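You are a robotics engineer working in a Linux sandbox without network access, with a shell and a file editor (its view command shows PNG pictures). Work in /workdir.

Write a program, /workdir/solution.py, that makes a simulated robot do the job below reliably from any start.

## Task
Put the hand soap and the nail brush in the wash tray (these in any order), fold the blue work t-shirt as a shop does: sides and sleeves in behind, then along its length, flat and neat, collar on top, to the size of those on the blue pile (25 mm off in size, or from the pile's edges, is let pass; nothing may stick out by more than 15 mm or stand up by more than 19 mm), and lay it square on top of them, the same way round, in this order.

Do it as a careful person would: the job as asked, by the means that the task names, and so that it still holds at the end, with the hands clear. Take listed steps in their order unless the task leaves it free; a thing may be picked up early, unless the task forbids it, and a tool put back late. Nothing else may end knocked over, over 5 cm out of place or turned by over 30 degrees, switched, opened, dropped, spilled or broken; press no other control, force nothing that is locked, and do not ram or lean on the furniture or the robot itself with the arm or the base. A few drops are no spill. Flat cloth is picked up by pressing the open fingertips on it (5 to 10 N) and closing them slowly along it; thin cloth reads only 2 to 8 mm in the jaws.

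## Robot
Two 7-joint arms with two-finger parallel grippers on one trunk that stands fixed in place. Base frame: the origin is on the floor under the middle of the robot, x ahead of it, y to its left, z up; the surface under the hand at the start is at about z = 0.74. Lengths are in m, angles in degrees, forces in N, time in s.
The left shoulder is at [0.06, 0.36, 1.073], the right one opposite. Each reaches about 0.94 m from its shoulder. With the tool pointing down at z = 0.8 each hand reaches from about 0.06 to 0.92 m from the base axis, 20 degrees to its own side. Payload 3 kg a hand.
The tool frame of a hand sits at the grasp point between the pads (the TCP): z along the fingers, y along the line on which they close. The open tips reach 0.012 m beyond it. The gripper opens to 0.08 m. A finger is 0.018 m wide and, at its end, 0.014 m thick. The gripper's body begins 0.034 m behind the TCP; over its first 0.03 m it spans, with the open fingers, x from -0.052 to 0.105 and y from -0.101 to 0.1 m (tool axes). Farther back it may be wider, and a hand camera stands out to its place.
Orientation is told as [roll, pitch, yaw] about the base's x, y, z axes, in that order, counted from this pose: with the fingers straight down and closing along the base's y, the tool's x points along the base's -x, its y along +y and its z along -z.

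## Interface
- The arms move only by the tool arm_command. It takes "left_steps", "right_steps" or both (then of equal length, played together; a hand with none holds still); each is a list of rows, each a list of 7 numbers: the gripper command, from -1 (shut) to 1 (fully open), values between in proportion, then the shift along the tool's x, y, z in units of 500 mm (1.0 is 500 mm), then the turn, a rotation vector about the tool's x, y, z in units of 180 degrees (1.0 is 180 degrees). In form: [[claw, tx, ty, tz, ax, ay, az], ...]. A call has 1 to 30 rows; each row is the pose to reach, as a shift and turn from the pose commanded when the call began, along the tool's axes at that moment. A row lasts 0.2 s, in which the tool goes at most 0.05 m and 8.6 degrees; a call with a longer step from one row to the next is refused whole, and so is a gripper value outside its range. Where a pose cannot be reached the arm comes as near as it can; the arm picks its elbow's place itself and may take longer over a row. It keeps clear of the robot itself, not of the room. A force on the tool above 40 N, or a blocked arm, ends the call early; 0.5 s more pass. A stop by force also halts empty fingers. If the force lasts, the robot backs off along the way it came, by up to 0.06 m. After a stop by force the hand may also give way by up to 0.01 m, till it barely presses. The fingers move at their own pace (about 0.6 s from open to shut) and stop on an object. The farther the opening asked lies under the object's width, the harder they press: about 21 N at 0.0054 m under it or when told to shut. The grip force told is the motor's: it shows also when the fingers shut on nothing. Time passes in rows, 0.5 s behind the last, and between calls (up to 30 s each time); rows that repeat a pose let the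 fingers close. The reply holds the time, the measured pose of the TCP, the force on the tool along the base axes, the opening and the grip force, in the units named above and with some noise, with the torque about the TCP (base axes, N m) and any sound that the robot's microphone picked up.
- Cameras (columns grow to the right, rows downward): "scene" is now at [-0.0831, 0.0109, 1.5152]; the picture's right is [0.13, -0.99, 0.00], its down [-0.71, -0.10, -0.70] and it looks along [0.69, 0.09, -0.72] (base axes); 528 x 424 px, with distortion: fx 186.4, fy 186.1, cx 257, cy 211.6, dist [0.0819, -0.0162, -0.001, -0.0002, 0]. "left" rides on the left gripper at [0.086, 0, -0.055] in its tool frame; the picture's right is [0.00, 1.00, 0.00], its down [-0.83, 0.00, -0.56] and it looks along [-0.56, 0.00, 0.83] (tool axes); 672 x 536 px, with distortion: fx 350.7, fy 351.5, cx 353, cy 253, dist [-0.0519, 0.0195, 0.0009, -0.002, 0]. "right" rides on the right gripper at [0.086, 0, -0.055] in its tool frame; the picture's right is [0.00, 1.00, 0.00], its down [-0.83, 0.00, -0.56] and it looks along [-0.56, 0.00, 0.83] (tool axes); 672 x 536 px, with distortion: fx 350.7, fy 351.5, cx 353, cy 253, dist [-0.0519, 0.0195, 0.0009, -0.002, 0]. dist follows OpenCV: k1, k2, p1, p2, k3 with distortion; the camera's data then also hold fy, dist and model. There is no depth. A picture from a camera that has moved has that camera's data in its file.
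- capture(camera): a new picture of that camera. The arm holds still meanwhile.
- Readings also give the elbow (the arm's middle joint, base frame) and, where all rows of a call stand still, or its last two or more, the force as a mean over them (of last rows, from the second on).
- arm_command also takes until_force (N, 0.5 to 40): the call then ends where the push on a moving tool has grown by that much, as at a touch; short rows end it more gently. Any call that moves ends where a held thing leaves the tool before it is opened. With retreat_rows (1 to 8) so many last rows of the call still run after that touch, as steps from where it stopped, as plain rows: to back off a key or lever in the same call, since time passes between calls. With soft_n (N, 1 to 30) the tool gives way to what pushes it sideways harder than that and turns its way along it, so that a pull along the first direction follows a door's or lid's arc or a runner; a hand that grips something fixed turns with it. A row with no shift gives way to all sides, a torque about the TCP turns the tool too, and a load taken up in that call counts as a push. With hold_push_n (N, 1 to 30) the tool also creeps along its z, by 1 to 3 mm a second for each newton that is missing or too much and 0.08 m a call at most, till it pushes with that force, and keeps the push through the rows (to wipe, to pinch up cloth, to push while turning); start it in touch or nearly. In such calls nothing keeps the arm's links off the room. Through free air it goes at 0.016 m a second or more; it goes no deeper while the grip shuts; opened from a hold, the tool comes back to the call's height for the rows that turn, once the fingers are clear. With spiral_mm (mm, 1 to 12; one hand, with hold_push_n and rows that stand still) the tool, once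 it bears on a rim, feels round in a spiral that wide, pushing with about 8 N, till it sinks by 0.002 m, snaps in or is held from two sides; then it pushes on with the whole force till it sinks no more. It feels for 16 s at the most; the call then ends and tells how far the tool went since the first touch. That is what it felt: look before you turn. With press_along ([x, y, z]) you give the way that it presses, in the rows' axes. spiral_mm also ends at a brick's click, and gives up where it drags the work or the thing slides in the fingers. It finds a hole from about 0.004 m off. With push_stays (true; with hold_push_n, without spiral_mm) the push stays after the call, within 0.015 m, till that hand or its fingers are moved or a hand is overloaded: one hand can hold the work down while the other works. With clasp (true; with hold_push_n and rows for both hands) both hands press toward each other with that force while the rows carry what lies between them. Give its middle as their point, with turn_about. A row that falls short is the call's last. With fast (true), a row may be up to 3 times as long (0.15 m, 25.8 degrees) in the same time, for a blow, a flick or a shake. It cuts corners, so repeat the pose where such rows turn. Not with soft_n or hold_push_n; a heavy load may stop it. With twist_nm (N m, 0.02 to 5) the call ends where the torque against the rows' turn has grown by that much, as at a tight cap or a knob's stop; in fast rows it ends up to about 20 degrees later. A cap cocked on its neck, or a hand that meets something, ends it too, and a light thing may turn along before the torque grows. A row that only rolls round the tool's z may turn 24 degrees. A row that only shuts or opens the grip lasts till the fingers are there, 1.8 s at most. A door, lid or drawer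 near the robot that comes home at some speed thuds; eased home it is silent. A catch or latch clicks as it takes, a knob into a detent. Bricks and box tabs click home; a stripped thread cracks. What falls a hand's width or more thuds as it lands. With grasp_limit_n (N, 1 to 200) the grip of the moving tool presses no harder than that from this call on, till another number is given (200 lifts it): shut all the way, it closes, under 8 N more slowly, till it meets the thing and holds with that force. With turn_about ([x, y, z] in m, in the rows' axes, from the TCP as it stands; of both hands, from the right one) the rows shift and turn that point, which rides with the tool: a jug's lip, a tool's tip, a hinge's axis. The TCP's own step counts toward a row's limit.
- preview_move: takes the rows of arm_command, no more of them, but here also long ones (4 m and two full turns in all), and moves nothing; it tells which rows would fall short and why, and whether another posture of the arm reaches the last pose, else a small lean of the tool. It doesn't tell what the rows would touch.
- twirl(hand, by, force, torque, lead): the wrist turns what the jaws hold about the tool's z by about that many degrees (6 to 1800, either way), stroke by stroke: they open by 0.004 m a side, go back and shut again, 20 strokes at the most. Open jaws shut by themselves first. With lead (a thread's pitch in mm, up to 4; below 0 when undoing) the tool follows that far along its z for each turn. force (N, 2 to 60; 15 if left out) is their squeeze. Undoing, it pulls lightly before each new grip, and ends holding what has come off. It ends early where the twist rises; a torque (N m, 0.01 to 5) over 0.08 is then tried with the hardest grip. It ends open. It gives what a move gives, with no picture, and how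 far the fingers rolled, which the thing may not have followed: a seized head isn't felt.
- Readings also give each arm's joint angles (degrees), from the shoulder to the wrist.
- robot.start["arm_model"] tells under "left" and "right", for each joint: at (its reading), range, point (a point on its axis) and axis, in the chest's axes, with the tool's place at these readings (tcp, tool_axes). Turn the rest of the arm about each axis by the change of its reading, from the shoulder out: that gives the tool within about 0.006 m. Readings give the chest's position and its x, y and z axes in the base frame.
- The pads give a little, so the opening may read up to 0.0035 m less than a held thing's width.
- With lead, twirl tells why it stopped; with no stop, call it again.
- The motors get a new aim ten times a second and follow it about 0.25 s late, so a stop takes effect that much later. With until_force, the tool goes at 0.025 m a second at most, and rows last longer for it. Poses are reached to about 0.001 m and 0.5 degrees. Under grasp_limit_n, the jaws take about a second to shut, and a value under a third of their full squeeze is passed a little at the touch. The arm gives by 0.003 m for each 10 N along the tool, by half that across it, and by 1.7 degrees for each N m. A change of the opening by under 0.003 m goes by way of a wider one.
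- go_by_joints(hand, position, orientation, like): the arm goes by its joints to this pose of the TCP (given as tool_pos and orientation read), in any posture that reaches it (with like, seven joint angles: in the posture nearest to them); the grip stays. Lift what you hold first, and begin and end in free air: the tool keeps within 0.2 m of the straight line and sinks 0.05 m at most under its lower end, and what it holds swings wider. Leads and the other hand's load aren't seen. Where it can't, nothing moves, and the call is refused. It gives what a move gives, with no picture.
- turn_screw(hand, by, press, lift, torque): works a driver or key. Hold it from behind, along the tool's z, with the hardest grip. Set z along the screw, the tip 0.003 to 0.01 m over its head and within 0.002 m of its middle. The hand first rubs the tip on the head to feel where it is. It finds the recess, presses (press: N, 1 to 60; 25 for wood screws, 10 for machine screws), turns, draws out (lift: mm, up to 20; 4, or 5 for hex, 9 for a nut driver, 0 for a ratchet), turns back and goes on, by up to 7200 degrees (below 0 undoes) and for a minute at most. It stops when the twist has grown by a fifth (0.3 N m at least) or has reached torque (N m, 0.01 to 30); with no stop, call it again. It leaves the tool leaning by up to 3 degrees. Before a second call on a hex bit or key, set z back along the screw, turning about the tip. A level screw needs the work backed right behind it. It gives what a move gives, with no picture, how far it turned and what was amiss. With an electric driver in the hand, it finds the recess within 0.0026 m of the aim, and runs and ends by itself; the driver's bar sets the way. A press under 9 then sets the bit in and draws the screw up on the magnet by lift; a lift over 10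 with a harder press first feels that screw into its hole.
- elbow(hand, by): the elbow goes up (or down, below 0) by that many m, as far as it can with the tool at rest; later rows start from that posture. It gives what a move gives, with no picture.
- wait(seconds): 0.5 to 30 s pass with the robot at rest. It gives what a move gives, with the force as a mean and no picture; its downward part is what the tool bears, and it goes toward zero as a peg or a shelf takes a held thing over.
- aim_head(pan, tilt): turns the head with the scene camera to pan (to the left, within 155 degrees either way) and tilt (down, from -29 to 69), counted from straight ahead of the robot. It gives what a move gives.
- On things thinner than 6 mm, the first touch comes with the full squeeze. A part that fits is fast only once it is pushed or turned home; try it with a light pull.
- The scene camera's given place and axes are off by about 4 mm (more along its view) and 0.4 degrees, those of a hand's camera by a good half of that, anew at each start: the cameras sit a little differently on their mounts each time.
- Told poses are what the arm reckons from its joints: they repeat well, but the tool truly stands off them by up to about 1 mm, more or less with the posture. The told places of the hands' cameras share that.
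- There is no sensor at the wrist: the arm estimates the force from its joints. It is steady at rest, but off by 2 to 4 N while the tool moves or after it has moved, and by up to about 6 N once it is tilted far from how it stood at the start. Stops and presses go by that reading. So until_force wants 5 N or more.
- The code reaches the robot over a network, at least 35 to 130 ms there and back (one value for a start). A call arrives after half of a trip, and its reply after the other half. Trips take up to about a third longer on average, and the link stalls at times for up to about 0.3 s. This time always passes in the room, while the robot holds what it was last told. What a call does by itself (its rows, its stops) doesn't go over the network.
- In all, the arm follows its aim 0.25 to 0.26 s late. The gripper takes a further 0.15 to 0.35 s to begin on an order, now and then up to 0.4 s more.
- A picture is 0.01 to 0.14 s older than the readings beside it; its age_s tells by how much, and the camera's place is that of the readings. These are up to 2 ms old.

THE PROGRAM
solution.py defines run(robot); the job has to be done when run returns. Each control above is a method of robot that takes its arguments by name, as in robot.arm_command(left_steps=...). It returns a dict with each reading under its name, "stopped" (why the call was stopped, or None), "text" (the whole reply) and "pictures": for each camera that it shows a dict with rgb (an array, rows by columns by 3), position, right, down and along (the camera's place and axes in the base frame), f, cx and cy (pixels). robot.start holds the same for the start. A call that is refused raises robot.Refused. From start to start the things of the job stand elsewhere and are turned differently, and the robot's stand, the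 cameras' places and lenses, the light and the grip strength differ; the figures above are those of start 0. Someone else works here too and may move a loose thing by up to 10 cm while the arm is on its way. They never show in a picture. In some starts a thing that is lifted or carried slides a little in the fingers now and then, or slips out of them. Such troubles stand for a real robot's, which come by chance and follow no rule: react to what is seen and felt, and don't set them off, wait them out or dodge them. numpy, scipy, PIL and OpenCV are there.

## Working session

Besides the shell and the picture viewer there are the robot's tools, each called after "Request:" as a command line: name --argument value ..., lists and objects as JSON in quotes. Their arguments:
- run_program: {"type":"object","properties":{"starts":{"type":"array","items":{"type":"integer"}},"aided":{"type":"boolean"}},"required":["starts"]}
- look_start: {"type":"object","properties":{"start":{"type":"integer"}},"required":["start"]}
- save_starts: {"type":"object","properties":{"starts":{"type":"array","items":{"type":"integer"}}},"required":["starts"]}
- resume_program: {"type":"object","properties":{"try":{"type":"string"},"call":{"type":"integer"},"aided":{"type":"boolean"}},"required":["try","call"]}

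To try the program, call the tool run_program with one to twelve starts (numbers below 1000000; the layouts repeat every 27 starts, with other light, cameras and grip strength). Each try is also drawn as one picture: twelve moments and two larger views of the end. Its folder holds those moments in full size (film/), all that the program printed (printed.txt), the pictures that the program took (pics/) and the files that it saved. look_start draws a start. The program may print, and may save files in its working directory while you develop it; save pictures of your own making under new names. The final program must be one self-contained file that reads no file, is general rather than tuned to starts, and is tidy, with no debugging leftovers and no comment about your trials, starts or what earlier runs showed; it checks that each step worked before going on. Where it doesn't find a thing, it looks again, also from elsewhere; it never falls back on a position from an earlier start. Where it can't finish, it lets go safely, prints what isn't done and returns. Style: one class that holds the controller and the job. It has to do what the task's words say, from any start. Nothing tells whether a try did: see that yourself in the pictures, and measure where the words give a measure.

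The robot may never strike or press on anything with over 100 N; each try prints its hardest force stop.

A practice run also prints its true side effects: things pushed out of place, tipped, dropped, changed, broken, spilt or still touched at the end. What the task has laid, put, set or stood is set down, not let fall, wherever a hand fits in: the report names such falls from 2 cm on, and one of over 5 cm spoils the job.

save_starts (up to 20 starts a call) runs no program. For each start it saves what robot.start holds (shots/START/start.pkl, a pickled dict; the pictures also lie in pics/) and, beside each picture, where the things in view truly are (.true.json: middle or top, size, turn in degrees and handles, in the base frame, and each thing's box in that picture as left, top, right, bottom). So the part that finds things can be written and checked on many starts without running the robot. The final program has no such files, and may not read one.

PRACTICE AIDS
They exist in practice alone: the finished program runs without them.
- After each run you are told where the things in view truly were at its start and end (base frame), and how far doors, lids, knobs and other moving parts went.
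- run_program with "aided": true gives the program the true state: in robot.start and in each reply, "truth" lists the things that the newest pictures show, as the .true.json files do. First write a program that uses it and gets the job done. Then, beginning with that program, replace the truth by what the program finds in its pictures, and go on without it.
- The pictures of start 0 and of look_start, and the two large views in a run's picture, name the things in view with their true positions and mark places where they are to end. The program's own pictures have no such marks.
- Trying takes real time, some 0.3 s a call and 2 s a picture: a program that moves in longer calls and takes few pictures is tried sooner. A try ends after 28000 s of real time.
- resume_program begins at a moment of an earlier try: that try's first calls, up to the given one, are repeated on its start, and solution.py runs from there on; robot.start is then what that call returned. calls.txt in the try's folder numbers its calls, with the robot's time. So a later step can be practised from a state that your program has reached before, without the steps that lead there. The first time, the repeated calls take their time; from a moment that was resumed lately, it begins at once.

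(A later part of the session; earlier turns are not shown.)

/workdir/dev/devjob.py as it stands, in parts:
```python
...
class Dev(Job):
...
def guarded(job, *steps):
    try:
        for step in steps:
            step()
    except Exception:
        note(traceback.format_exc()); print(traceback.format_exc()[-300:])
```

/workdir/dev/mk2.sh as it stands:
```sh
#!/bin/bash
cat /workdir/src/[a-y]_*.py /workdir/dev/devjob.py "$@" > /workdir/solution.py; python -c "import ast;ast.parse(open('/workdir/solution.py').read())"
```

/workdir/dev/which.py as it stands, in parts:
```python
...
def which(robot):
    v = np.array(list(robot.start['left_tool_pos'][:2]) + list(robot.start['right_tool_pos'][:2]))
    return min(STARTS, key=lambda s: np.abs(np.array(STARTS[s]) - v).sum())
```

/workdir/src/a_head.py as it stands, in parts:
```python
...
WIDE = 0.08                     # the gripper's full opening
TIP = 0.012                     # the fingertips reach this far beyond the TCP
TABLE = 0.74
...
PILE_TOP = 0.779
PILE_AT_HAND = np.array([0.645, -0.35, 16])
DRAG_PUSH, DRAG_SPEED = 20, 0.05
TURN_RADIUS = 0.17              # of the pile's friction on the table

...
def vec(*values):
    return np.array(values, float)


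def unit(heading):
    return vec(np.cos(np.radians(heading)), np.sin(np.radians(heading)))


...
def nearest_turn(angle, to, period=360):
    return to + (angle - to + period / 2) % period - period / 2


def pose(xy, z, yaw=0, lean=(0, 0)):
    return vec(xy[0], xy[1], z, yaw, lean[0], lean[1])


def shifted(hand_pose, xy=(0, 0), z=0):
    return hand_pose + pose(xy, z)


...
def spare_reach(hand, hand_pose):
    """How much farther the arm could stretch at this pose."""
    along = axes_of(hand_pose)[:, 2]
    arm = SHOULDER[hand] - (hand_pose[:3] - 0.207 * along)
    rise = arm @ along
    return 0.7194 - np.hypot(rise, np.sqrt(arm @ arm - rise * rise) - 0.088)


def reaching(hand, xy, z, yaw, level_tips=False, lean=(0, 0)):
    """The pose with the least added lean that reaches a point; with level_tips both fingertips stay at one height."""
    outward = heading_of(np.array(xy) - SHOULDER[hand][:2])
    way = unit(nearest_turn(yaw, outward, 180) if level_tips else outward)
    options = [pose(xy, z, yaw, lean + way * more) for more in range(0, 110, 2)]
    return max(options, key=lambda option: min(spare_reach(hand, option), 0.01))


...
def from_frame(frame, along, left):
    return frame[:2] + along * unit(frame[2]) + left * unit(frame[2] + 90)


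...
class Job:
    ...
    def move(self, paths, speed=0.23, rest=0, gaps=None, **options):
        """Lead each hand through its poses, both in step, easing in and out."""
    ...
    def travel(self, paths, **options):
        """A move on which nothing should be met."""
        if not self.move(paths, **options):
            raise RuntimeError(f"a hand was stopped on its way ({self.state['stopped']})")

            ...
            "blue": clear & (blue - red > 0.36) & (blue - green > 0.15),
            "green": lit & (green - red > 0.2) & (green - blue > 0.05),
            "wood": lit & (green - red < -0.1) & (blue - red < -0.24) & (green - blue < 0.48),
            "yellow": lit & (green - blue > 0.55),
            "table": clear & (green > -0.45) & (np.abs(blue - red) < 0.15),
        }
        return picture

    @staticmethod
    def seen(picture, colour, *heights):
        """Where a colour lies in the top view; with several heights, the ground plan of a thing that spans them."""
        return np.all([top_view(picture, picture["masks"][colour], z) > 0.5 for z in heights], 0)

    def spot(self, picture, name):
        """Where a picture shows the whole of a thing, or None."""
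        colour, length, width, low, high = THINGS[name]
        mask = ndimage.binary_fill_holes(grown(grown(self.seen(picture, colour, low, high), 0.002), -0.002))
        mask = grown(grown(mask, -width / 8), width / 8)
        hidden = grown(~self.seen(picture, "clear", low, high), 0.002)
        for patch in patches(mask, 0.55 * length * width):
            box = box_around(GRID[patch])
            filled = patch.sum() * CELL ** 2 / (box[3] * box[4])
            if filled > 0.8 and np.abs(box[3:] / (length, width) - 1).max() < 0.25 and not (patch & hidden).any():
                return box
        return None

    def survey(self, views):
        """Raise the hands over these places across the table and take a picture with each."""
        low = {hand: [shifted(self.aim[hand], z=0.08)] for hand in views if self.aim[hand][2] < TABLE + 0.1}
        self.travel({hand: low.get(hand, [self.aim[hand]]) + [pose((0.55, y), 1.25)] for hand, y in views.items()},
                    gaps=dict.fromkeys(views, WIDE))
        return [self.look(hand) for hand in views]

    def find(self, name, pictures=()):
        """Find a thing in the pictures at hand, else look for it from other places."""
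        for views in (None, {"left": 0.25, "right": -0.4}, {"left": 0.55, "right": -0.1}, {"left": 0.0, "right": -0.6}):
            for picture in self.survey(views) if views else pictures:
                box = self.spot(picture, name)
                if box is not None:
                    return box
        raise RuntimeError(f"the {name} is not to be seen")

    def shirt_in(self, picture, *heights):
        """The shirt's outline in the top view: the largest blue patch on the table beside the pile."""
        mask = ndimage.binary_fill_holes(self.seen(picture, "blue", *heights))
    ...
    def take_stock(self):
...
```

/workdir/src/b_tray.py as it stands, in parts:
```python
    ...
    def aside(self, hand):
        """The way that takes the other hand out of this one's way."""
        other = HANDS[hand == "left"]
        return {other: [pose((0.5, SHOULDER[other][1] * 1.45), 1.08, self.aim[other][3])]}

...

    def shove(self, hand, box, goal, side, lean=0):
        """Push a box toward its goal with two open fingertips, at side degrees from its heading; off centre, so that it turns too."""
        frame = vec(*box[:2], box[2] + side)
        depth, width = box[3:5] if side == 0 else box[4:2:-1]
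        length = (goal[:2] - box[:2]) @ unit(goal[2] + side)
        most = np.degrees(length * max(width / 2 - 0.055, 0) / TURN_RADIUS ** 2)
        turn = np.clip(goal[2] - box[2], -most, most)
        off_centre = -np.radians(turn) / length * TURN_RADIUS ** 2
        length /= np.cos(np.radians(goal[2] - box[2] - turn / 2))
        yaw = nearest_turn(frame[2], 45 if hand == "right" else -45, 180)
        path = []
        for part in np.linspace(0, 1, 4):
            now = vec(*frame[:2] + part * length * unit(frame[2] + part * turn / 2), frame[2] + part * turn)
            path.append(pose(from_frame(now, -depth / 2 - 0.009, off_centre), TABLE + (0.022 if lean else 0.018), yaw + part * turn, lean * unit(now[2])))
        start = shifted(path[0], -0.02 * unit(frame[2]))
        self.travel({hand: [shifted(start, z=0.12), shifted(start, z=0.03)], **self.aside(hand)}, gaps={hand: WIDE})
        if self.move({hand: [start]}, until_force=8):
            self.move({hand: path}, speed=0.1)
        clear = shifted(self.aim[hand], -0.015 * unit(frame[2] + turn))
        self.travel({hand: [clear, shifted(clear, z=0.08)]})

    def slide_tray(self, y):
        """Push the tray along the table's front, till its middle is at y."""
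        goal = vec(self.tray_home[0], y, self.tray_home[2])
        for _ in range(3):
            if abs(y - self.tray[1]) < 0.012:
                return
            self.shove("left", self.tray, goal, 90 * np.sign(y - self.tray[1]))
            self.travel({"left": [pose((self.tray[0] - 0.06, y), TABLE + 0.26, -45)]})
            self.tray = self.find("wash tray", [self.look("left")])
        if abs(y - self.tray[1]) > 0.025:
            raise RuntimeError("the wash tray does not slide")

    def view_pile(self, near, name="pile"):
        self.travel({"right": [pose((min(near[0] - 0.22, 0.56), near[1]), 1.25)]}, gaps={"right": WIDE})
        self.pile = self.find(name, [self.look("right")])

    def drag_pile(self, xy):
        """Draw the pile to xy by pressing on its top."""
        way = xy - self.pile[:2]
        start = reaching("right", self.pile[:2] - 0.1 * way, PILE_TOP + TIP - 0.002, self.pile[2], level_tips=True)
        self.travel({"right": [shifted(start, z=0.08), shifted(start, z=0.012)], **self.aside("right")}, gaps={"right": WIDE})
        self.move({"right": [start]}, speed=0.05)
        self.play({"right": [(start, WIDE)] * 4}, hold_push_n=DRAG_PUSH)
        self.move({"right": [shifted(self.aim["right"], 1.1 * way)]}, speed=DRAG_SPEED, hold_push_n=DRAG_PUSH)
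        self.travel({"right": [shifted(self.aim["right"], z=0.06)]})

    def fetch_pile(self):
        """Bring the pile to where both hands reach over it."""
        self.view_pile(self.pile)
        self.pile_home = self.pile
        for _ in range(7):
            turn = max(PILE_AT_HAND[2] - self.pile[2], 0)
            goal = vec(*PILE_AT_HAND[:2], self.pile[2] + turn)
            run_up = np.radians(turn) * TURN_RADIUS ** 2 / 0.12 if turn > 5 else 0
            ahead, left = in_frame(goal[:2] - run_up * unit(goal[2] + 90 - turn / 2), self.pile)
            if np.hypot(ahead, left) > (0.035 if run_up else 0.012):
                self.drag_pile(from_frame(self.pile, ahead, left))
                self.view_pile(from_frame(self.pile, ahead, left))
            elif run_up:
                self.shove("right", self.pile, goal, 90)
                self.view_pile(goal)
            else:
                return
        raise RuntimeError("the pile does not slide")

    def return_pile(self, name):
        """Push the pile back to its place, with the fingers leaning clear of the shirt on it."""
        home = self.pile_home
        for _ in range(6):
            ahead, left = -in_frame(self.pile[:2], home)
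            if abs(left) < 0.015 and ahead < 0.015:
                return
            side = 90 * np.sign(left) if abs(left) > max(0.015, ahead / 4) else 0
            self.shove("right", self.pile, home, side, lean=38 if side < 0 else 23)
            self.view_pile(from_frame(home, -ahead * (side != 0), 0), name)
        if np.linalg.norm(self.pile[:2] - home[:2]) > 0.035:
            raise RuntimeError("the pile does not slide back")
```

```bash
cd /workdir; for s in 0 3 4 5 8 12; do echo == $s; grep -E "spot pile|STOP|OFF|Error" runs/018_start$s/log.txt | grep -v " 0.8[34]. *\] " | cut -c1-130  ; done
```

```text
== 0
   spot pile [ 0.786 -0.539 -7.765  0.348  0.276]
   spot pile [ 0.784 -0.545 -6.009  0.348  0.279]
#9 t=13.1 r=22 go>drag_pile {'hold_push_n': 20} STOP stopped in row 5 (right hand): the force on the tool passed its limit 
      r [ 0.782 -0.547  0.788] [-6.  1. -0.] op 0.0799 F [-2.4, -0.3, 5.6]  OFF [ 0.062  0.054  0.001  0.2    0.398 -0.04 ]
   spot pile [ 0.78  -0.547 -7.595  0.347  0.282]
#16 t=25.3 r=39 go>drag_pile {'hold_push_n': 20} STOP stopped in row 3 (right hand): the force on the tool passed its limit 
      r [ 0.782 -0.546  0.789] [-7. -0.  0.] op 0.0799 F [-1.6, 1.5, 5.4]  OFF [-0.017  0.003  0.001  0.    -0.099  0.013]
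   spot pile [ 0.786 -0.547 -7.125  0.347  0.28 ]
#23 t=37.7 r=60 go>drag_pile {'hold_push_n': 20} STOP stopped in row 5 (right hand): the force on the tool passed its limit 
      r [ 0.788 -0.547  0.789] [-7.  1. -0.] op 0.0796 F [-1.1, 0.4, 4.1]  OFF [ 0.138  0.053  0.001  0.1    0.794 -0.096]
   spot pile None
   spot pile None
   spot pile [ 0.778 -0.548 -6.34   0.348  0.276]
      r [ 0.8   -0.677  0.931] [71.  0.  0.] op 0.0799 F [0.9, 0.0, -1.7]  OFF [ -0.043   0.047   0.143 -12.26    0.159   0.158]
      l [0.506 0.492 1.099] [0. 0. 0.] op 0.0799 F [1.7, -0.2, 1.0]  OFF [ 0.006 -0.03   0.019  0.     0.1    0.   ]
      r [ 0.799 -0.677  0.923] [72.  0.  0.] op 0.0799 F [0.2, -1.0, -0.8]  OFF [ -0.044   0.046   0.165 -11.76    0.062   0.19 ]
      r [ 0.801 -0.678  0.91 ] [73.  0.  0.] op 0.0799 F [0.3, -0.1, -0.2]  OFF [ -0.072  -0.049   0.152 -20.76    0.25    0.132]
      r [ 0.8   -0.681  0.911] [73.  0.  0.] op 0.0799 F [0.9, 0.5, 0.7]  OFF [-0.002  0.012 -0.079 -0.     0.096 -0.029]
   spot pile [ 0.781 -0.55  -7.125  0.348  0.28 ]
      r [ 0.849 -0.426  0.951] [ 67.  -4. -31.] op 0.0799 F [-0.7, 0.0, 0.9]  OFF [ -0.071  -0.029   0.159 -16.021   0.85    7.145
      l [0.501 0.516 1.084] [0. 0. 0.] op 0.0799 F [1.4, -1.7, 0.0]  OFF [ 0.001 -0.006  0.004  0.     0.1    0.1  ]
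      r [ 0.85  -0.425  0.946] [ 67.  -4. -31.] op 0.0799 F [-0.3, -0.7, -0.9]  OFF [ -0.07   -0.028   0.184 -15.566   0.883   7.1
      r [ 0.851 -0.426  0.939] [ 68.  -4. -31.] op 0.0799 F [0.7, -0.1, -1.0]  OFF [-0.078  0.056  0.177 -5.551  7.046  5.244]
      r [ 0.85  -0.422  0.939] [ 68.  -4. -31.] op 0.0799 F [0.5, 0.4, -1.0]  OFF [-0.005 -0.011 -0.08  -0.027 -0.098  0.038]
   spot pile [ 0.778 -0.554 -5.528  0.347  0.283]
      r [ 0.853 -0.425  0.938] [ 71.  -3. -32.] op 0.0799 F [-0.3, -0.2, -0.1]  OFF [ -0.059  -0.029   0.146 -13.293   0.436   6.2
      r [ 0.853 -0.424  0.933] [ 72.  -3. -32.] op 0.0799 F [-0.1, -0.5, -0.1]  OFF [ -0.059  -0.028   0.171 -12.562   0.512   6.1
      r [ 0.854 -0.423  0.927] [ 72.  -3. -32.] op 0.0799 F [-0.4, 0.4, -1.1]  OFF [-0.068  0.049  0.165 -3.899  5.957  5.275]
      r [ 0.854 -0.416  0.927] [ 72.  -3. -32.] op 0.0799 F [0.1, 0.2, -0.4]  OFF [-0.004 -0.007 -0.08  -0.1   -0.055  0.005]
   spot pile [ 0.779 -0.552 -6.843  0.347  0.283]
      r [ 0.851 -0.429  0.946] [ 69.  -4. -31.] op 0.0799 F [-0.9, -0.5, 0.4]  OFF [ -0.066  -0.032   0.154 -14.435   0.953   6.37
      r [ 0.851 -0.428  0.939] [ 69.  -4. -31.] op 0.0799 F [-1.1, 0.7, 0.4]  OFF [ -0.066  -0.031   0.177 -13.783   0.727   6.359
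      r [ 0.851 -0.428  0.935] [ 69.  -4. -31.] op 0.0799 F [-0.4, -0.1, 0.5]  OFF [-0.075  0.049  0.173 -4.939  6.554  5.183]
      r [ 0.851 -0.42   0.935] [ 69.  -4. -31.] op 0.0799 F [0.1, -0.4, 0.8]  OFF [-0.004 -0.006 -0.081  0.     0.     0.   ]
   spot pile [ 0.778 -0.55  -7.125  0.346  0.281]
      r [ 0.85  -0.43   0.945] [ 69.  -4. -31.] op 0.0799 F [-0.6, -1.3, -0.6]  OFF [ -0.066  -0.033   0.153 -14.089   0.756   6.5
      r [ 0.851 -0.429  0.94 ] [ 69.  -4. -31.] op 0.0799 F [0.6, -0.8, -0.3]  OFF [ -0.066  -0.032   0.177 -14.162   0.8     6.49
      r [ 0.851 -0.428  0.935] [ 69.  -4. -31.] op 0.0799 F [0.9, 0.9, 1.1]  OFF [-0.074  0.05   0.173 -4.449  6.614  5.198]
      r [ 0.851 -0.424  0.934] [ 69.  -4. -31.] op 0.0799 F [0.0, 0.0, 0.0]  OFF [-0.004 -0.011 -0.081  0.008 -0.036 -0.093]
   spot pile [ 0.78  -0.551 -7.125  0.347  0.283]
      r [ 0.851 -0.429  0.946] [ 68.  -4. -31.] op 0.0799 F [0.5, -0.2, 0.3]  OFF [ -0.068  -0.032   0.154 -14.601   0.771   6.981
      r [ 0.851 -0.428  0.939] [ 69.  -4. -31.] op 0.0799 F [0.8, 0.0, 1.0]  OFF [ -0.067  -0.031   0.177 -13.967   0.779   6.861]
      r [ 0.851 -0.428  0.936] [ 69.  -4. -31.] op 0.0799 F [-0.4, 0.7, 0.3]  OFF [-0.076  0.051  0.174 -4.783  6.551  5.285]
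      r [ 0.851 -0.421  0.936] [ 69.  -4. -31.] op 0.0799 F [0.3, 0.3, -0.4]  OFF [-0.004 -0.008 -0.08   0.02   0.135  0.056]
   spot pile [ 0.778 -0.551 -6.34   0.348  0.281]
      r [ 0.852 -0.426  0.942] [ 70.  -3. -32.] op 0.0799 F [-1.0, -0.3, 0.5]  OFF [ -0.063  -0.03    0.15  -13.57    0.709   6.16
      r [ 0.852 -0.426  0.936] [ 71.  -4. -32.] op 0.0799 F [-1.3, -0.6, -0.1]  OFF [ -0.063  -0.03    0.174 -12.966   0.629   6.0
      r [ 0.853 -0.425  0.931] [ 71.  -3. -32.] op 0.0799 F [-0.3, 0.7, 0.3]  OFF [-0.072  0.051  0.169 -4.148  6.49   5.048]
      r [ 0.853 -0.421  0.93 ] [ 71.  -3. -32.] op 0.0799 F [-0.3, 1.3, -0.9]  OFF [-0.004 -0.01  -0.081 -0.     0.     0.   ]
   spot pile [ 0.779 -0.552 -6.843  0.348  0.282]
    raise RuntimeError("the pile does not slide back")
RuntimeError: the pile does not slide back
== 3
   spot pile [  0.806  -0.535 -11.31    0.35    0.28 ]
   spot pile [  0.807  -0.536 -11.889   0.351   0.284]
#9 t=13.2 r=22 go>drag_pile {'hold_push_n': 18} STOP stopped in row 6 (right hand): the force on the tool passed its limit 
      r [ 0.794 -0.548  0.789] [-12.   1.  -0.] op 0.0799 F [-0.9, 0.2, 5.1]  OFF [ 0.074  0.052  0.001 -0.2    0.685 -0.143]
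   spot pile [  0.795  -0.545 -11.31    0.349   0.286]
#16 t=25.7 r=40 go>drag_pile {'hold_push_n': 18} STOP stopped in row 2 (right hand): the force on the tool passed its limit 
      r [ 0.797 -0.546  0.788] [-12.   0.  -0.] op 0.0799 F [-3.8, 1.9, 4.7]  OFF [-0.002  0.004  0.001  0.     0.098 -0.02 ]
   spot pile [  0.798  -0.545 -11.31    0.35    0.284]
#23 t=38.6 r=57 go>drag_pile {'hold_push_n': 18} STOP stopped in row 5 (right hand): the force on the tool passed its limit 
      r [ 0.796 -0.546  0.788] [-11.   1.  -0.] op 0.0799 F [-4.9, 1.4, 10.3]  OFF [ 0.145  0.054  0.001  0.3    0.491 -0.096]
   spot pile None
   spot pile None
   spot pile [  0.787  -0.547 -10.437   0.35    0.279]
      r [ 0.797 -0.681  0.929] [68.  0.  0.] op 0.0799 F [1.2, 0.2, 2.1]  OFF [ -0.042   0.047   0.141 -11.163   0.074   0.186]
      l [0.505 0.491 1.099] [-0.  0.  0.] op 0.0799 F [1.0, -0.3, 0.4]  OFF [ 0.005 -0.031  0.019 -0.1    0.     0.   ]
      r [ 0.798 -0.682  0.922] [69.  0.  0.] op 0.0799 F [1.3, 1.0, 1.0]  OFF [ -0.041   0.046   0.164 -10.863   0.166   0.15 ]
      r [ 0.799 -0.682  0.918] [69.  0.  0.] op 0.0799 F [1.5, 0.1, 1.1]  OFF [ -0.077  -0.046   0.16  -20.863   0.129   0.057]
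      r [ 0.797 -0.685  0.917] [69.  0.  0.] op 0.0799 F [0.8, 0.6, 0.5]  OFF [-0.001  0.012 -0.081 -0.     0.129  0.057]
   spot pile [  0.788  -0.549 -10.784   0.35    0.284]
      r [ 0.843 -0.438  0.971] [ 60.  -5. -28.] op 0.0799 F [1.3, 0.8, 0.4]  OFF [ -0.095  -0.035   0.179 -18.985   1.745   9.141]
      l [0.502 0.515 1.084] [0. 0. 0.] op 0.0799 F [0.5, -1.1, -0.3]  OFF [ 0.002 -0.007  0.004  0.1    0.     0.   ]
      r [ 0.843 -0.436  0.966] [ 61.  -5. -28.] op 0.0799 F [1.2, -0.9, 0.7]  OFF [ -0.094  -0.033   0.204 -18.415   1.759   9.014
      r [ 0.844 -0.436  0.962] [ 61.  -5. -28.] op 0.0799 F [1.5, -1.1, -0.4]  OFF [-0.098  0.052  0.2   -8.965  7.791  7.34 ]
      r [ 0.843 -0.433  0.962] [ 61.  -5. -28.] op 0.0799 F [1.7, -1.4, -0.1]  OFF [-0.006 -0.011 -0.08   0.     0.     0.   ]
   spot pile [  0.788  -0.549 -10.784   0.349   0.286]
      r [ 0.844 -0.447  0.97 ] [ 60.  -5. -28.] op 0.0799 F [0.8, -0.4, 1.2]  OFF [ -0.094  -0.044   0.178 -18.903   1.967   8.905
      r [ 0.845 -0.446  0.964] [ 61.  -5. -29.] op 0.0799 F [0.8, 0.6, 0.8]  OFF [ -0.093  -0.043   0.202 -18.245   1.97    8.338]
      r [ 0.844 -0.445  0.96 ] [ 61.  -5. -29.] op 0.0799 F [1.5, -0.9, 0.6]  OFF [-0.098  0.043  0.198 -8.929  7.711  6.699]
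      r [ 0.845 -0.44   0.961] [ 62.  -5. -29.] op 0.0799 F [1.7, -1.3, -1.1]  OFF [-0.004 -0.01  -0.08   0.6    0.304 -0.055]
   spot pile [  0.79   -0.547 -12.095   0.35    0.285]
      r [ 0.84  -0.45   0.977] [ 58.  -6. -27.] op 0.0799 F [2.1, -1.3, 0.4]  OFF [ -0.103  -0.046   0.185 -20.255   2.109   9.686
      r [ 0.84  -0.449  0.971] [ 58.  -6. -28.] op 0.0799 F [2.2, -0.9, 1.1]  OFF [ -0.103  -0.045   0.209 -19.721   1.882   9.59 
      r [ 0.841 -0.448  0.967] [ 59.  -6. -28.] op 0.0799 F [2.2, -0.8, 0.7]  OFF [-0.104  0.045  0.205 -9.239  8.385  7.514]
      r [ 0.841 -0.444  0.966] [ 59.  -6. -28.] op 0.0799 F [2.2, -0.2, -0.5]  OFF [-0.006 -0.01  -0.08  -0.009  0.052  0.084]
   spot pile [  0.789  -0.548 -11.31    0.349   0.285]
      r [ 0.842 -0.448  0.973] [ 59.  -6. -28.] op 0.0799 F [-0.2, -1.5, -1.2]  OFF [ -0.098  -0.045   0.181 -19.725   1.926   9.3
      r [ 0.842 -0.449  0.968] [ 59.  -6. -28.] op 0.0799 F [-0.4, -1.2, -1.0]  OFF [ -0.098  -0.046   0.206 -19.706   1.822   9.2
      r [ 0.844 -0.448  0.962] [ 60.  -6. -29.] op 0.0799 F [0.6, 0.6, 0.1]  OFF [-0.1    0.042  0.2   -9.156  8.163  6.784]
      r [ 0.844 -0.444  0.961] [ 60.  -6. -29.] op 0.0799 F [0.9, -0.1, -2.6]  OFF [-0.005 -0.011 -0.081 -0.025 -0.091  0.051]
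   spot pile [  0.789  -0.548 -11.31    0.349   0.286]
      r [ 0.841 -0.45   0.972] [ 59.  -6. -28.] op 0.0799 F [1.2, -1.2, -1.6]  OFF [ -0.099  -0.047   0.18  -19.678   1.602   9.36
      r [ 0.841 -0.448  0.967] [ 60.  -6. -28.] op 0.0799 F [1.1, -0.4, 0.1]  OFF [ -0.099  -0.045   0.205 -19.056   1.48    9.328
      r [ 0.844 -0.448  0.961] [ 60.  -6. -28.] op 0.0799 F [1.0, -1.1, 0.1]  OFF [-0.1    0.041  0.199 -8.916  8.01   7.413]
      r [ 0.843 -0.444  0.961] [ 60.  -6. -28.] op 0.0799 F [0.8, -0.9, -0.6]  OFF [-0.006 -0.01  -0.08  -0.091 -0.099 -0.075]
   spot pile [  0.788  -0.55  -10.62    0.35    0.285]
      r [ 0.844 -0.445  0.971] [ 60.  -5. -28.] op 0.0799 F [-0.7, -0.9, -1.6]  OFF [ -0.094  -0.042   0.179 -19.082   1.719   8.8
      r [ 0.843 -0.445  0.963] [ 61.  -6. -29.] op 0.0799 F [-0.5, -0.2, 0.8]  OFF [ -0.094  -0.042   0.201 -18.577   1.412   8.82
      r [ 0.844 -0.444  0.959] [ 61.  -5. -29.] op 0.0799 F [0.8, -0.9, -0.4]  OFF [-0.098  0.043  0.197 -8.959  7.428  7.228]
      r [ 0.844 -0.442  0.959] [ 61.  -6. -29.] op 0.0799 F [0.0, -1.2, -0.6]  OFF [-0.005 -0.013 -0.08  -0.091 -0.099 -0.076]
   spot pile [  0.789  -0.548 -11.31    0.35    0.284]
    raise RuntimeError("the pile does not slide back")
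RuntimeError: the pile does not slide back
== 4
   spot pile [ 0.777 -0.541 -3.691  0.347  0.276]
   spot pile [ 0.78  -0.542 -4.899  0.348  0.281]
#9 t=15.2 r=27 go>drag_pile {'hold_push_n': 22} STOP stopped in row 15 (right hand): the force on the tool passed its limit
      r [ 0.729 -0.594  0.789] [-5.  1. -0.] op 0.08 F [-0.7, 3.6, 5.3]  OFF [ 0.008  0.006  0.001  0.1    0.598 -0.049]
   spot pile [ 0.725 -0.596 -3.013  0.349  0.279]
      r [ 0.799 -0.554  0.787] [-3.  0. -0.] op 0.079 F [-10.7, -3.7, 21.8]  OFF [-0.001 -0.005  0.    -0.2   -0.    -0.   ]
   spot pile [ 0.806 -0.551 -3.18   0.349  0.28 ]
      r [ 0.658 -0.598  0.787] [-3.  1. -0.] op 0.08 F [12.5, 6.7, 22.2]  OFF [ 0.007  0.002  0.     0.     0.699 -0.038]
   spot pile [ 0.641 -0.6   -4.764  0.35   0.281]
   spot pile [ 0.636 -0.538  8.973  0.348  0.28 ]
#35 t=75.3 r=119 return_pile>shove  STOP stopped in row 7 (right hand): the force on the tool passed its limit 
      r [ 0.502 -0.498  0.765] [ 3. 23.  1.] op 0.0797 F [-1.7, 3.9, 2.3]  OFF [-0.172 -0.039  0.003 14.265  0.332  4.937]
   spot pile [ 0.682 -0.533  4.399  0.349  0.282]
      r [ 0.821 -0.458  0.768] [ 81.  -7. -38.] op 0.08 F [-1.7, 8.8, 9.7]  OFF [-0.     0.003  0.006  0.068 -0.642  0.   ]
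   spot pile [ 0.672 -0.592 -8.393  0.348  0.282]
#47 t=104.1 r=156 return_pile>shove  STOP stopped in row 6 (right hand): the force on the tool passed its limit 
      r [ 0.526 -0.56   0.765] [-9. 23. -3.] op 0.08 F [-1.2, 1.1, 0.2]  OFF [-0.126  0.016  0.003  2.131  0.616  1.247]
   spot pile [ 0.702 -0.595 -8.881  0.349  0.282]
#53 t=116.8 r=170 return_pile>shove  STOP stopped in row 5 (right hand): the force on the tool passed its limit 
      r [ 0.53  -0.559  0.763] [-9. 23. -3.] op 0.08 F [-1.7, 4.6, -0.7]  OFF [-0.122  0.015  0.001  2.168  0.377  1.013]
   spot pile [ 0.706 -0.597 -8.531  0.347  0.28 ]
#59 t=130.0 r=186 return_pile>shove  STOP stopped in row 5 (right hand): the force on the tool passed its limit 
      r [ 0.542 -0.563  0.764] [-9. 23. -4.] op 0.08 F [0.2, 2.9, 0.0]  OFF [-0.111  0.011  0.002  1.927  0.135  0.762]
      r [ 0.533 -0.571  0.929] [-7. 18. -3.] op 0.08 F [-0.7, 2.4, 0.3]  OFF [-0.027  0.049 -0.321 -7.096 17.989 -2.824]
   spot pile None
      l [0.503 0.5   1.095] [0. 0. 0.] op 0.08 F [-1.0, 1.3, -3.1]  OFF [-0.047  0.25  -0.155  0.     0.     0.   ]
      r [ 0.532 -0.568  0.934] [-7. 19. -3.] op 0.08 F [-1.2, 2.9, -0.8]  OFF [-0.018 -0.168 -0.316 -7.082 18.527 -3.37 ]
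   spot pile None
   spot pile None
      l [0.506 0.503 1.102] [0. 0. 0.] op 0.08 F [-1.0, 0.8, -2.7]  OFF [-0.044 -0.047 -0.148  0.     0.     0.   ]
      r [ 0.532 -0.559  0.938] [-7. 18. -3.] op 0.08 F [-0.4, 2.1, 0.8]  OFF [-0.018 -0.459 -0.312 -7.081 18.428 -3.358]
   spot pile None
   spot pile [ 0.701 -0.597 -9.462  0.327  0.273]
#71 t=143.7 r=209 return_pile>shove  STOP stopped in row 6 (right hand): the force on the tool passed its limit 
      r [ 0.568 -0.568  0.767] [-10.  23.  -4.] op 0.08 F [-0.8, 4.8, 3.8]  OFF [-0.094  0.014  0.005  1.468  0.038  0.783]
      r [ 0.553 -0.575  0.922] [-8. 19. -3.] op 0.08 F [0.0, 3.3, -0.3]  OFF [-0.007  0.045 -0.328 -7.751 18.809 -3.435]
   spot pile None
      l [0.503 0.502 1.093] [0. 0. 0.] op 0.08 F [1.0, 0.0, -1.1]  OFF [-0.047  0.252 -0.157  0.     0.     0.1  ]
      r [ 0.552 -0.572  0.927] [-8. 19. -3.] op 0.08 F [-0.7, 1.8, -0.4]  OFF [ 0.002 -0.172 -0.323 -7.835 18.817 -3.367]
   spot pile None
   spot pile None
      l [0.506 0.504 1.101] [0. 0. 0.] op 0.08 F [-0.5, 0.3, -2.7]  OFF [-0.044 -0.046 -0.149  0.     0.     0.   ]
      r [ 0.551 -0.556  0.935] [-7. 19. -4.] op 0.08 F [-0.4, 2.7, -0.2]  OFF [ 0.001 -0.456 -0.315 -7.389 19.203 -3.556]
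   spot pile None
   spot pile [ 0.723 -0.598 -9.26   0.329  0.273]
    raise RuntimeError("the pile does not slide back")
RuntimeError: the pile does not slide back
== 5
   spot pile [  0.794  -0.518 -10.305   0.351   0.281]
   spot pile [  0.795  -0.519 -10.784   0.351   0.284]
#9 t=13.2 r=22 go>drag_pile {'hold_push_n': 15} STOP stopped in row 5 (right hand): the force on the tool passed its limit 
      r [ 0.797 -0.52   0.789] [-11.   0.  -0.] op 0.08 F [-1.2, 1.1, 3.4]  OFF [ 0.077  0.08   0.002  0.1    0.393 -0.074]
   spot pile [  0.79   -0.522 -10.125   0.351   0.288]
#16 t=26.1 r=41 go>drag_pile {'hold_push_n': 15} STOP stopped in row 5 (right hand): the force on the tool passed its limit 
      r [ 0.795 -0.524  0.789] [-10.   0.  -0.] op 0.08 F [-5.9, 1.4, 4.4]  OFF [-0.005  0.024  0.001  0.     0.197 -0.034]
   spot pile [  0.794  -0.523 -10.305   0.351   0.285]
#23 t=39.1 r=61 go>drag_pile {'hold_push_n': 15} STOP stopped in row 6 (right hand): the force on the tool passed its limit 
      r [ 0.792 -0.524  0.789] [-10.   0.  -0.] op 0.08 F [-3.2, -0.1, 4.0]  OFF [ 0.143  0.075  0.001  0.3    0.492 -0.088]
   spot pile None
   spot pile None
   spot pile [ 0.789 -0.524 -9.728  0.351  0.28 ]
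      r [ 0.804 -0.665  0.924] [70. -0.  0.] op 0.08 F [0.3, 0.7, -1.3]  OFF [ -0.04    0.039   0.136 -10.572  -0.118   0.257]
      l [0.505 0.492 1.099] [-0.  0.  0.] op 0.08 F [0.1, -0.3, 0.2]  OFF [ 0.005 -0.03   0.019 -0.1    0.     0.   ]
      r [ 0.804 -0.667  0.918] [70. -0.  0.] op 0.08 F [-0.6, 0.2, -1.2]  OFF [ -0.04    0.038   0.16  -10.172  -0.12    0.256]
      r [ 0.806 -0.667  0.906] [71.  0. -0.] op 0.08 F [-0.4, 1.1, -1.6]  OFF [ -0.073  -0.055   0.148 -19.272   0.091  -0.349]
      r [ 0.805 -0.669  0.905] [71. -0. -0.] op 0.08 F [-0.7, 2.3, -1.4]  OFF [-0.001  0.013 -0.081 -0.    -0.095  0.033]
   spot pile [ 0.789 -0.526 -9.462  0.351  0.285]
      r [ 0.844 -0.412  0.973] [ 61.  -5. -28.] op 0.08 F [-0.6, -0.9, -0.9]  OFF [ -0.092  -0.036   0.181 -19.582   1.746   9.513
      l [0.502 0.515 1.084] [-0.  0.  0.] op 0.08 F [-0.1, 0.4, -0.2]  OFF [ 0.002 -0.007  0.004  0.     0.     0.   ]
      r [ 0.845 -0.411  0.967] [ 62.  -4. -28.] op 0.08 F [-1.8, 0.7, -0.6]  OFF [ -0.091  -0.034   0.205 -18.968   1.755   9.171]
      r [ 0.846 -0.411  0.962] [ 62.  -4. -29.] op 0.08 F [0.5, 0.5, -2.3]  OFF [-0.097  0.086  0.2   -3.78  11.255  5.886]
      r [ 0.846 -0.409  0.961] [ 62.  -4. -29.] op 0.08 F [0.0, 0.0, 0.8]  OFF [-0.006 -0.011 -0.082 -0.015 -0.14  -0.039]
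   spot pile [ 0.788 -0.526 -9.462  0.35   0.286]
      r [ 0.845 -0.421  0.964] [ 62.  -5. -29.] op 0.08 F [-0.7, -0.6, 0.4]  OFF [ -0.09   -0.044   0.172 -18.134   1.455   8.816]
      r [ 0.845 -0.42   0.957] [ 63.  -5. -29.] op 0.08 F [-1.0, 0.2, -0.6]  OFF [ -0.089  -0.044   0.195 -17.515   1.34    8.768]
      r [ 0.846 -0.419  0.953] [ 64.  -5. -29.] op 0.08 F [-1.6, 2.4, 0.0]  OFF [-0.095  0.077  0.191 -2.574 10.785  5.507]
      r [ 0.846 -0.417  0.952] [ 63.  -5. -29.] op 0.08 F [0.2, -1.8, -1.1]  OFF [-0.007 -0.011 -0.081 -0.107 -0.236 -0.122]
   spot pile [ 0.787 -0.526 -9.462  0.351  0.286]
      r [ 0.845 -0.421  0.965] [ 63.  -5. -29.] op 0.08 F [-2.2, -0.3, -1.6]  OFF [ -0.089  -0.045   0.173 -17.834   1.605   8.791
      r [ 0.846 -0.419  0.958] [ 64.  -4. -29.] op 0.08 F [-0.6, 0.7, -1.4]  OFF [ -0.088  -0.042   0.196 -16.898   1.876   8.369]
      r [ 0.847 -0.419  0.953] [ 64.  -4. -29.] op 0.08 F [-2.2, 1.7, -3.3]  OFF [-0.094  0.077  0.191 -2.515 10.95   5.538]
      r [ 0.846 -0.418  0.953] [ 64.  -4. -29.] op 0.08 F [-1.7, 1.7, 0.1]  OFF [-0.007 -0.012 -0.08   0.534 -0.021 -0.001]
   spot pile [ 0.788 -0.526 -9.752  0.35   0.286]
      r [ 0.844 -0.421  0.966] [ 62.  -5. -29.] op 0.08 F [-0.2, -0.4, -1.4]  OFF [ -0.092  -0.045   0.174 -18.636   1.515   8.582
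      r [ 0.845 -0.42   0.959] [ 62.  -5. -29.] op 0.08 F [-2.7, 0.7, -1.6]  OFF [ -0.091  -0.044   0.197 -17.992   1.495   8.492]
      r [ 0.845 -0.419  0.956] [ 63.  -5. -29.] op 0.08 F [-1.6, 0.7, -2.2]  OFF [-0.096  0.077  0.194 -2.903 10.974  5.621]
      r [ 0.845 -0.418  0.956] [ 63.  -5. -29.] op 0.08 F [-2.2, 0.7, 0.5]  OFF [-0.007 -0.012 -0.08  -0.141 -0.283  0.014]
   spot pile [ 0.788 -0.526 -9.752  0.35   0.286]
      r [ 0.844 -0.423  0.965] [ 62.  -5. -29.] op 0.08 F [1.7, -0.2, -0.5]  OFF [ -0.091  -0.046   0.173 -18.276   1.484   8.557]
      r [ 0.845 -0.423  0.963] [ 62.  -5. -29.] op 0.08 F [0.6, 0.2, 0.1]  OFF [ -0.091  -0.046   0.201 -17.883   1.499   8.397]
      r [ 0.845 -0.422  0.959] [ 63.  -5. -29.] op 0.08 F [-0.3, 1.6, -2.0]  OFF [-0.096  0.075  0.197 -2.931 10.817  5.603]
      r [ 0.845 -0.419  0.958] [ 63.  -5. -29.] op 0.08 F [-1.7, 0.6, -1.3]  OFF [-0.007 -0.011 -0.08   0.     0.     0.   ]
   spot pile [  0.789  -0.525 -10.008   0.35    0.286]
      r [ 0.844 -0.424  0.966] [ 61.  -5. -29.] op 0.08 F [-2.5, -1.1, -2.3]  OFF [ -0.093  -0.047   0.174 -18.815   1.438   8.723
      r [ 0.844 -0.423  0.964] [ 62.  -5. -29.] op 0.08 F [0.0, -1.4, -0.8]  OFF [ -0.093  -0.046   0.202 -18.061   1.418   8.537]
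      r [ 0.843 -0.422  0.96 ] [ 62.  -5. -29.] op 0.08 F [0.1, 3.2, -1.7]  OFF [-0.099  0.076  0.198 -3.398 10.609  5.669]
      r [ 0.844 -0.419  0.96 ] [ 62.  -5. -29.] op 0.08 F [-1.8, 0.5, -0.4]  OFF [-0.006 -0.011 -0.081  0.125  0.143 -0.057]
   spot pile [ 0.788 -0.526 -9.462  0.352  0.286]
    raise RuntimeError("the pile does not slide back")
RuntimeError: the pile does not slide back
== 8
   spot pile [ 0.761 -0.533 12.061  0.353  0.277]
   spot pile [ 0.761 -0.533 11.768  0.352  0.282]
#9 t=12.6 r=20 go>drag_pile {'hold_push_n': 20} STOP stopped in row 5 (right hand): the force on the tool passed its limit 
      r [ 0.765 -0.527  0.788] [12.  0.  0.] op 0.0799 F [-3.0, -0.7, 3.7]  OFF [ 0.045  0.073  0.001 -0.2    0.196  0.04 ]
   spot pile [ 0.76  -0.532 11.31   0.352  0.284]
#16 t=24.9 r=39 go>drag_pile {'hold_push_n': 20} STOP stopped in row 3 (right hand): the force on the tool passed its limit 
      r [ 0.759 -0.532  0.788] [12.  0.  0.] op 0.0799 F [-3.5, -0.2, 5.0]  OFF [-0.042  0.019  0.001  0.1   -0.     0.   ]
   spot pile [ 0.763 -0.53  10.491  0.353  0.283]
#23 t=37.0 r=60 go>drag_pile {'hold_push_n': 20} STOP stopped in row 5 (right hand): the force on the tool passed its limit 
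      r [ 0.771 -0.525  0.788] [10.  1.  0.] op 0.0799 F [-6.1, 2.3, 3.3]  OFF [0.12  0.076 0.001 0.    0.492 0.089]
   spot pile None
   spot pile None
   spot pile [ 0.76  -0.534 12.095  0.353  0.277]
      r [ 0.818 -0.623  0.95 ] [83. -0. -0.] op 0.0799 F [-1.9, 0.4, -1.6]  OFF [ -0.066   0.055   0.161 -19.495  -0.112  -0.086]
      l [0.509 0.474 1.11 ] [ 0. -0.  0.] op 0.0799 F [-2.0, 1.7, 0.9]  OFF [ 0.009 -0.048  0.03   0.    -0.1    0.   ]
      r [ 0.818 -0.625  0.943] [83. -0. -0.] op 0.0799 F [-1.1, 1.5, 1.1]  OFF [ -0.066   0.054   0.185 -19.095  -0.111  -0.087]
      r [ 0.819 -0.625  0.937] [83. -0. -0.] op 0.0799 F [-1.0, 1.4, 1.4]  OFF [ -0.065  -0.042   0.179 -28.595  -0.111  -0.088]
      r [ 0.819 -0.625  0.937] [83. -0. -0.] op 0.0799 F [-1.0, 1.3, 1.1]  OFF [-0.006  0.014 -0.08  -0.    -0.011 -0.099]
   spot pile [ 0.761 -0.533 11.31   0.352  0.281]
      r [ 0.862 -0.385  0.767] [ 97.   5. -38.] op 0.0799 F [-7.4, 2.6, 6.9]  OFF [-0.04   0.09   0.005 13.996  9.079  0.1  ]
   spot pile [ 0.762 -0.555  7.125  0.351  0.283]
      r [ 0.861 -0.388  0.765] [ 96.   4. -37.] op 0.0797 F [0.1, 1.3, 4.1]  OFF [-0.037  0.084  0.003 12.339  7.88   0.316]
   spot pile [ 0.762 -0.56   7.017  0.351  0.283]
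      r [ 0.862 -0.393  0.764] [ 96.   4. -38.] op 0.0799 F [-0.9, 1.9, 0.4]  OFF [-0.034  0.077  0.002 11.195  7.507  0.018]
   spot pile [ 0.761 -0.564  5.356  0.352  0.283]
      r [ 0.862 -0.385  0.79 ] [ 95.   3. -38.] op 0.0799 F [-2.2, 0.0, -0.4]  OFF [-0.004 -0.002 -0.002 -0.193 -0.475  0.057]
      r [ 0.862 -0.385  0.79 ] [ 95.   3. -38.] op 0.0799 F [-2.4, 0.0, -0.3]  OFF [-0.004 -0.001  0.028 -0.193 -0.475  0.057]
      r [ 0.861 -0.391  0.781] [ 95.   3. -38.] op 0.0799 F [-2.8, 1.4, -0.3]  OFF [-0.034  0.08   0.019 10.623  6.773  0.062]
   spot pile [ 0.761 -0.566  6.242  0.35   0.283]
      r [ 0.861 -0.394  0.762] [ 96.   4. -38.] op 0.0797 F [-1.1, 4.2, 0.5]  OFF [-0.031  0.074  0.    10.42   6.815  0.13 ]
   spot pile [ 0.76  -0.568  6.242  0.351  0.283]
      r [ 0.861 -0.396  0.763] [ 96.   4. -38.] op 0.0799 F [-1.4, 0.9, -0.8]  OFF [-0.03   0.071  0.001  9.868  6.355  0.229]
      r [ 0.535 -0.612  1.248] [ 0. -0.  0.] op 0.0799 F [-1.4, 1.3, -1.8]  OFF [ 0.001 -0.004 -0.002  0.2   -0.001  0.2  ]
   spot pile [ 0.76  -0.566  4.764  0.352  0.282]
    raise RuntimeError("the pile does not slide back")
RuntimeError: the pile does not slide back
== 12
   spot pile [  0.834  -0.52  -12.995   0.348   0.278]
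   spot pile [  0.835  -0.523 -12.724   0.347   0.282]
      r [ 0.727 -0.597  0.788] [-12.   5.  -1.] op 0.0799 F [8.1, 4.4, 20.8]  OFF [ 0.006  0.003 -0.     0.2    0.784 -0.16 ]
   spot pile [  0.72   -0.601 -13.392   0.347   0.282]
#16 t=29.8 r=53 go>drag_pile {'hold_push_n': 18} STOP stopped in row 14 (right hand): the force on the tool passed its limit
      r [ 0.799 -0.554  0.789] [-13.   0.  -0.] op 0.0799 F [-1.9, -0.7, 5.6]  OFF [-0.001 -0.004  0.001  0.     0.     0.   ]
   spot pile [  0.799  -0.554 -13.134   0.347   0.281]
      r [ 0.655 -0.599  0.787] [-13.   1.  -0.] op 0.0797 F [7.1, 1.8, 16.6]  OFF [ 0.005  0.001 -0.     0.2    0.585 -0.133]
   spot pile [  0.643  -0.602 -13.191   0.349   0.281]
   spot pile [ 0.648 -0.537  0.     0.349  0.279]
#35 t=71.2 r=113 return_pile>shove  STOP stopped in row 8 (right hand): the force on the tool passed its limit 
      r [ 0.536 -0.47   0.767] [-7. 22. -4.] op 0.0797 F [-0.2, 3.2, 3.4]  OFF [-0.156 -0.008  0.005 12.899  0.797  4.12 ]
   spot pile [ 0.708 -0.541 -4.086  0.355  0.279]
#41 t=83.9 r=128 return_pile>shove  STOP stopped in row 5 (right hand): the force on the tool passed its limit 
      r [ 0.539 -0.47   0.763] [-6. 23. -3.] op 0.0799 F [-0.3, -0.2, -0.7]  OFF [-0.153 -0.017  0.001 14.12   0.929  5.164]
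   spot pile [ 0.718 -0.543 -4.538  0.352  0.28 ]
      r [ 0.849 -0.385  0.866] [ 85.  -3. -38.] op 0.0799 F [0.6, -0.5, 1.8]  OFF [-0.003 -0.002  0.074 -0.391  0.182  0.184]
      r [ 0.847 -0.39   0.813] [ 85.  -3. -38.] op 0.0799 F [0.4, -1.3, 1.6]  OFF [-0.017  0.069  0.051  8.224  5.75  -0.55 ]
      r [ 0.846 -0.387  0.813] [ 85.  -3. -38.] op 0.0799 F [1.5, -1.0, 1.0]  OFF [-0.004 -0.012 -0.081  0.     0.     0.   ]
   spot pile [ 0.716 -0.541 -4.764  0.353  0.278]
      r [ 0.849 -0.383  0.863] [ 85.  -3. -38.] op 0.0799 F [0.3, 0.2, 1.3]  OFF [-0.002  0.001  0.071 -0.134  0.192  0.284]
      r [ 0.845 -0.389  0.811] [ 85.  -3. -37.] op 0.0799 F [1.0, 0.1, 1.9]  OFF [-0.017  0.071  0.049  8.14   5.531 -0.47 ]
      r [ 0.845 -0.387  0.811] [ 85.  -3. -37.] op 0.0799 F [2.4, -1.2, 1.2]  OFF [-0.004 -0.012 -0.08   0.034  0.107 -0.009]
   spot pile [ 0.716 -0.541 -4.538  0.352  0.278]
      r [ 0.848 -0.382  0.85 ] [ 86.  -3. -38.] op 0.0799 F [1.0, 0.2, 1.5]  OFF [-0.002  0.001  0.058  0.303  0.094 -0.308]
      r [ 0.846 -0.382  0.828] [ 86.  -3. -38.] op 0.0799 F [0.5, -0.5, 0.7]  OFF [-0.004  0.001  0.066  0.304  0.131  0.19 ]
      r [ 0.845 -0.387  0.809] [ 86.  -3. -38.] op 0.0799 F [1.8, -2.2, 0.7]  OFF [-0.017  0.072  0.047  8.803  5.697 -0.67 ]
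      r [ 0.845 -0.386  0.809] [ 86.  -3. -38.] op 0.0799 F [0.5, -1.5, 1.9]  OFF [-0.004 -0.013 -0.08   0.     0.     0.   ]
   spot pile [ 0.717 -0.54  -5.528  0.353  0.278]
      r [ 0.848 -0.386  0.87 ] [ 83.  -4. -38.] op 0.0799 F [-0.2, 0.0, 1.7]  OFF [-0.006 -0.002  0.078 -1.165  0.027  0.29 ]
      r [ 0.847 -0.385  0.853] [ 84.  -4. -38.] op 0.0799 F [1.4, -0.4, 1.9]  OFF [-0.007 -0.001  0.091 -0.502  0.124  0.287]
   spot pile [ 0.715 -0.542 -4.236  0.352  0.278]
    raise RuntimeError("the pile does not slide back")
RuntimeError: the pile does not slide back
```

```bash
cd /workdir
python - <<'E'
s=open('src/b_tray.py').read()
i=s.index("    def shove(self"); k=s.index("    def slide_tray")
s=s[:i]+'''    @staticmethod
    def stroke(hand, box, goal, side, lean, share):
        """The poses that push a box toward its goal, at side degrees from its heading; off centre, so that it turns too."""
        frame = vec(*box[:2], box[2] + side)
        depth, width = box[3:5] if side == 0 else box[4:2:-1]
        length = (goal[:2] - box[:2]) @ unit(goal[2] + side)
        most = share * np.degrees(length * max(width / 2 - 0.055, 0) / TURN_RADIUS ** 2)
        turn = np.clip(goal[2] - box[2], -most, most)
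        off_centre = -np.radians(turn) / length * TURN_RADIUS ** 2
        length /= np.cos(np.radians(goal[2] - box[2] - turn / 2))
        yaw = nearest_turn(frame[2], 45 if hand == "right" else -45, 180)
        path = []
        for part in (0, 0, 0.3, 0.7, 1):
            now = vec(*frame[:2] + part * length * unit(frame[2] + part * turn / 2), frame[2] + part * turn)
            behind = depth / 2 + 0.009 + lean * 0.0002 + (0 if path else 0.02)
            path.append(pose(from_frame(now, -behind, off_centre), TABLE + 0.015 + lean * 0.0001, yaw + part * turn, lean * unit(now[2])))
        return path

    def shove(self, hand, box, goal, side, lean=0):
        """Push a box along the table with two open fingertips, low on its side."""
        strokes = [self.stroke(hand, box, goal, side, lean, share) for share in (1, 0.6, 0.3, 0)]
        start, *path = max(strokes, key=lambda path: min(0, *(spare_reach(hand, place) for place in path)))
        self.travel({hand: [shifted(start, z=0.12), shifted(start, z=0.03)], **self.aside(hand)}, gaps={hand: WIDE})
        if self.move({hand: [start]}, until_force=8):
            self.move({hand: path}, speed=0.1)
        clear = shifted(self.aim[hand], -0.015 * unit(box[2] + side), 0.004)
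        self.travel({hand: [clear, shifted(clear, z=0.08)]})

'''+s[k:]
i=s.index("    def drag_pile(self"); k=s.index("    def fetch_pile")
s=s[:i]+'''    def drag_pile(self, xy, sink):
        """Draw the pile to xy by pressing on its top."""
        way = xy - self.pile[:2]
        start = reaching("right", self.pile[:2] - 0.1 * way, PILE_TOP + TIP, self.pile[2], level_tips=True)
        self.travel({"right": [shifted(start, z=0.08), shifted(start, z=0.01)], **self.aside("right")}, gaps={"right": WIDE})
        way = way * (1 + 0.006 / np.linalg.norm(way))
        self.move({"right": [shifted(start, z=-sink), shifted(start, z=-sink), shifted(start, way, -sink)]}, speed=0.07)
        self.travel({"right": [shifted(self.aim["right"], z=0.06)]})

'''+s[k:]
s=s.replace("self.drag_pile(from_frame(self.pile, ahead, left))","self.drag_pile(from_frame(self.pile, ahead, left), 0.012)")
s=s.replace("lean=38 if side < 0 else 23","lean=20")
s=s.replace("if abs(left) > max(0.015, ahead / 4) else 0","if abs(left) >= 0.015 else 0")
open('src/b_tray.py','w').write(s)
s=open('src/a_head.py').read()
s=s.replace("DRAG_PUSH, DRAG_SPEED = 20, 0.05\n","")
open('src/a_head.py','w').write(s)
E
cat > dev/r6.py <<'E'

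def run(robot):
    n = which(robot)
    sink = {0: 0.008, 3: 0.011, 5: 0.014, 8: 0.011}[n]
    j = Dev(robot)
    def go():
        j.take_stock(); j.view_pile(j.pile); j.pile_home = j.pile
        for xy in ((0.72, -0.56), (0.8, -0.55), (0.66, -0.56)):
            j.drag_pile(vec(*xy), sink); j.view_pile(xy)
        j.shove("right", j.pile, j.pile + (0, 0.05, 10, 0, 0), 90); j.view_pile(j.pile)
        j.pile_home = vec(0.83, -0.6, j.pile[2] - 20)
        j.return_pile("pile")
    guarded(j, go)
E
dev/mk2.sh dev/which.py dev/r6.py
```

```text
(no output)
```

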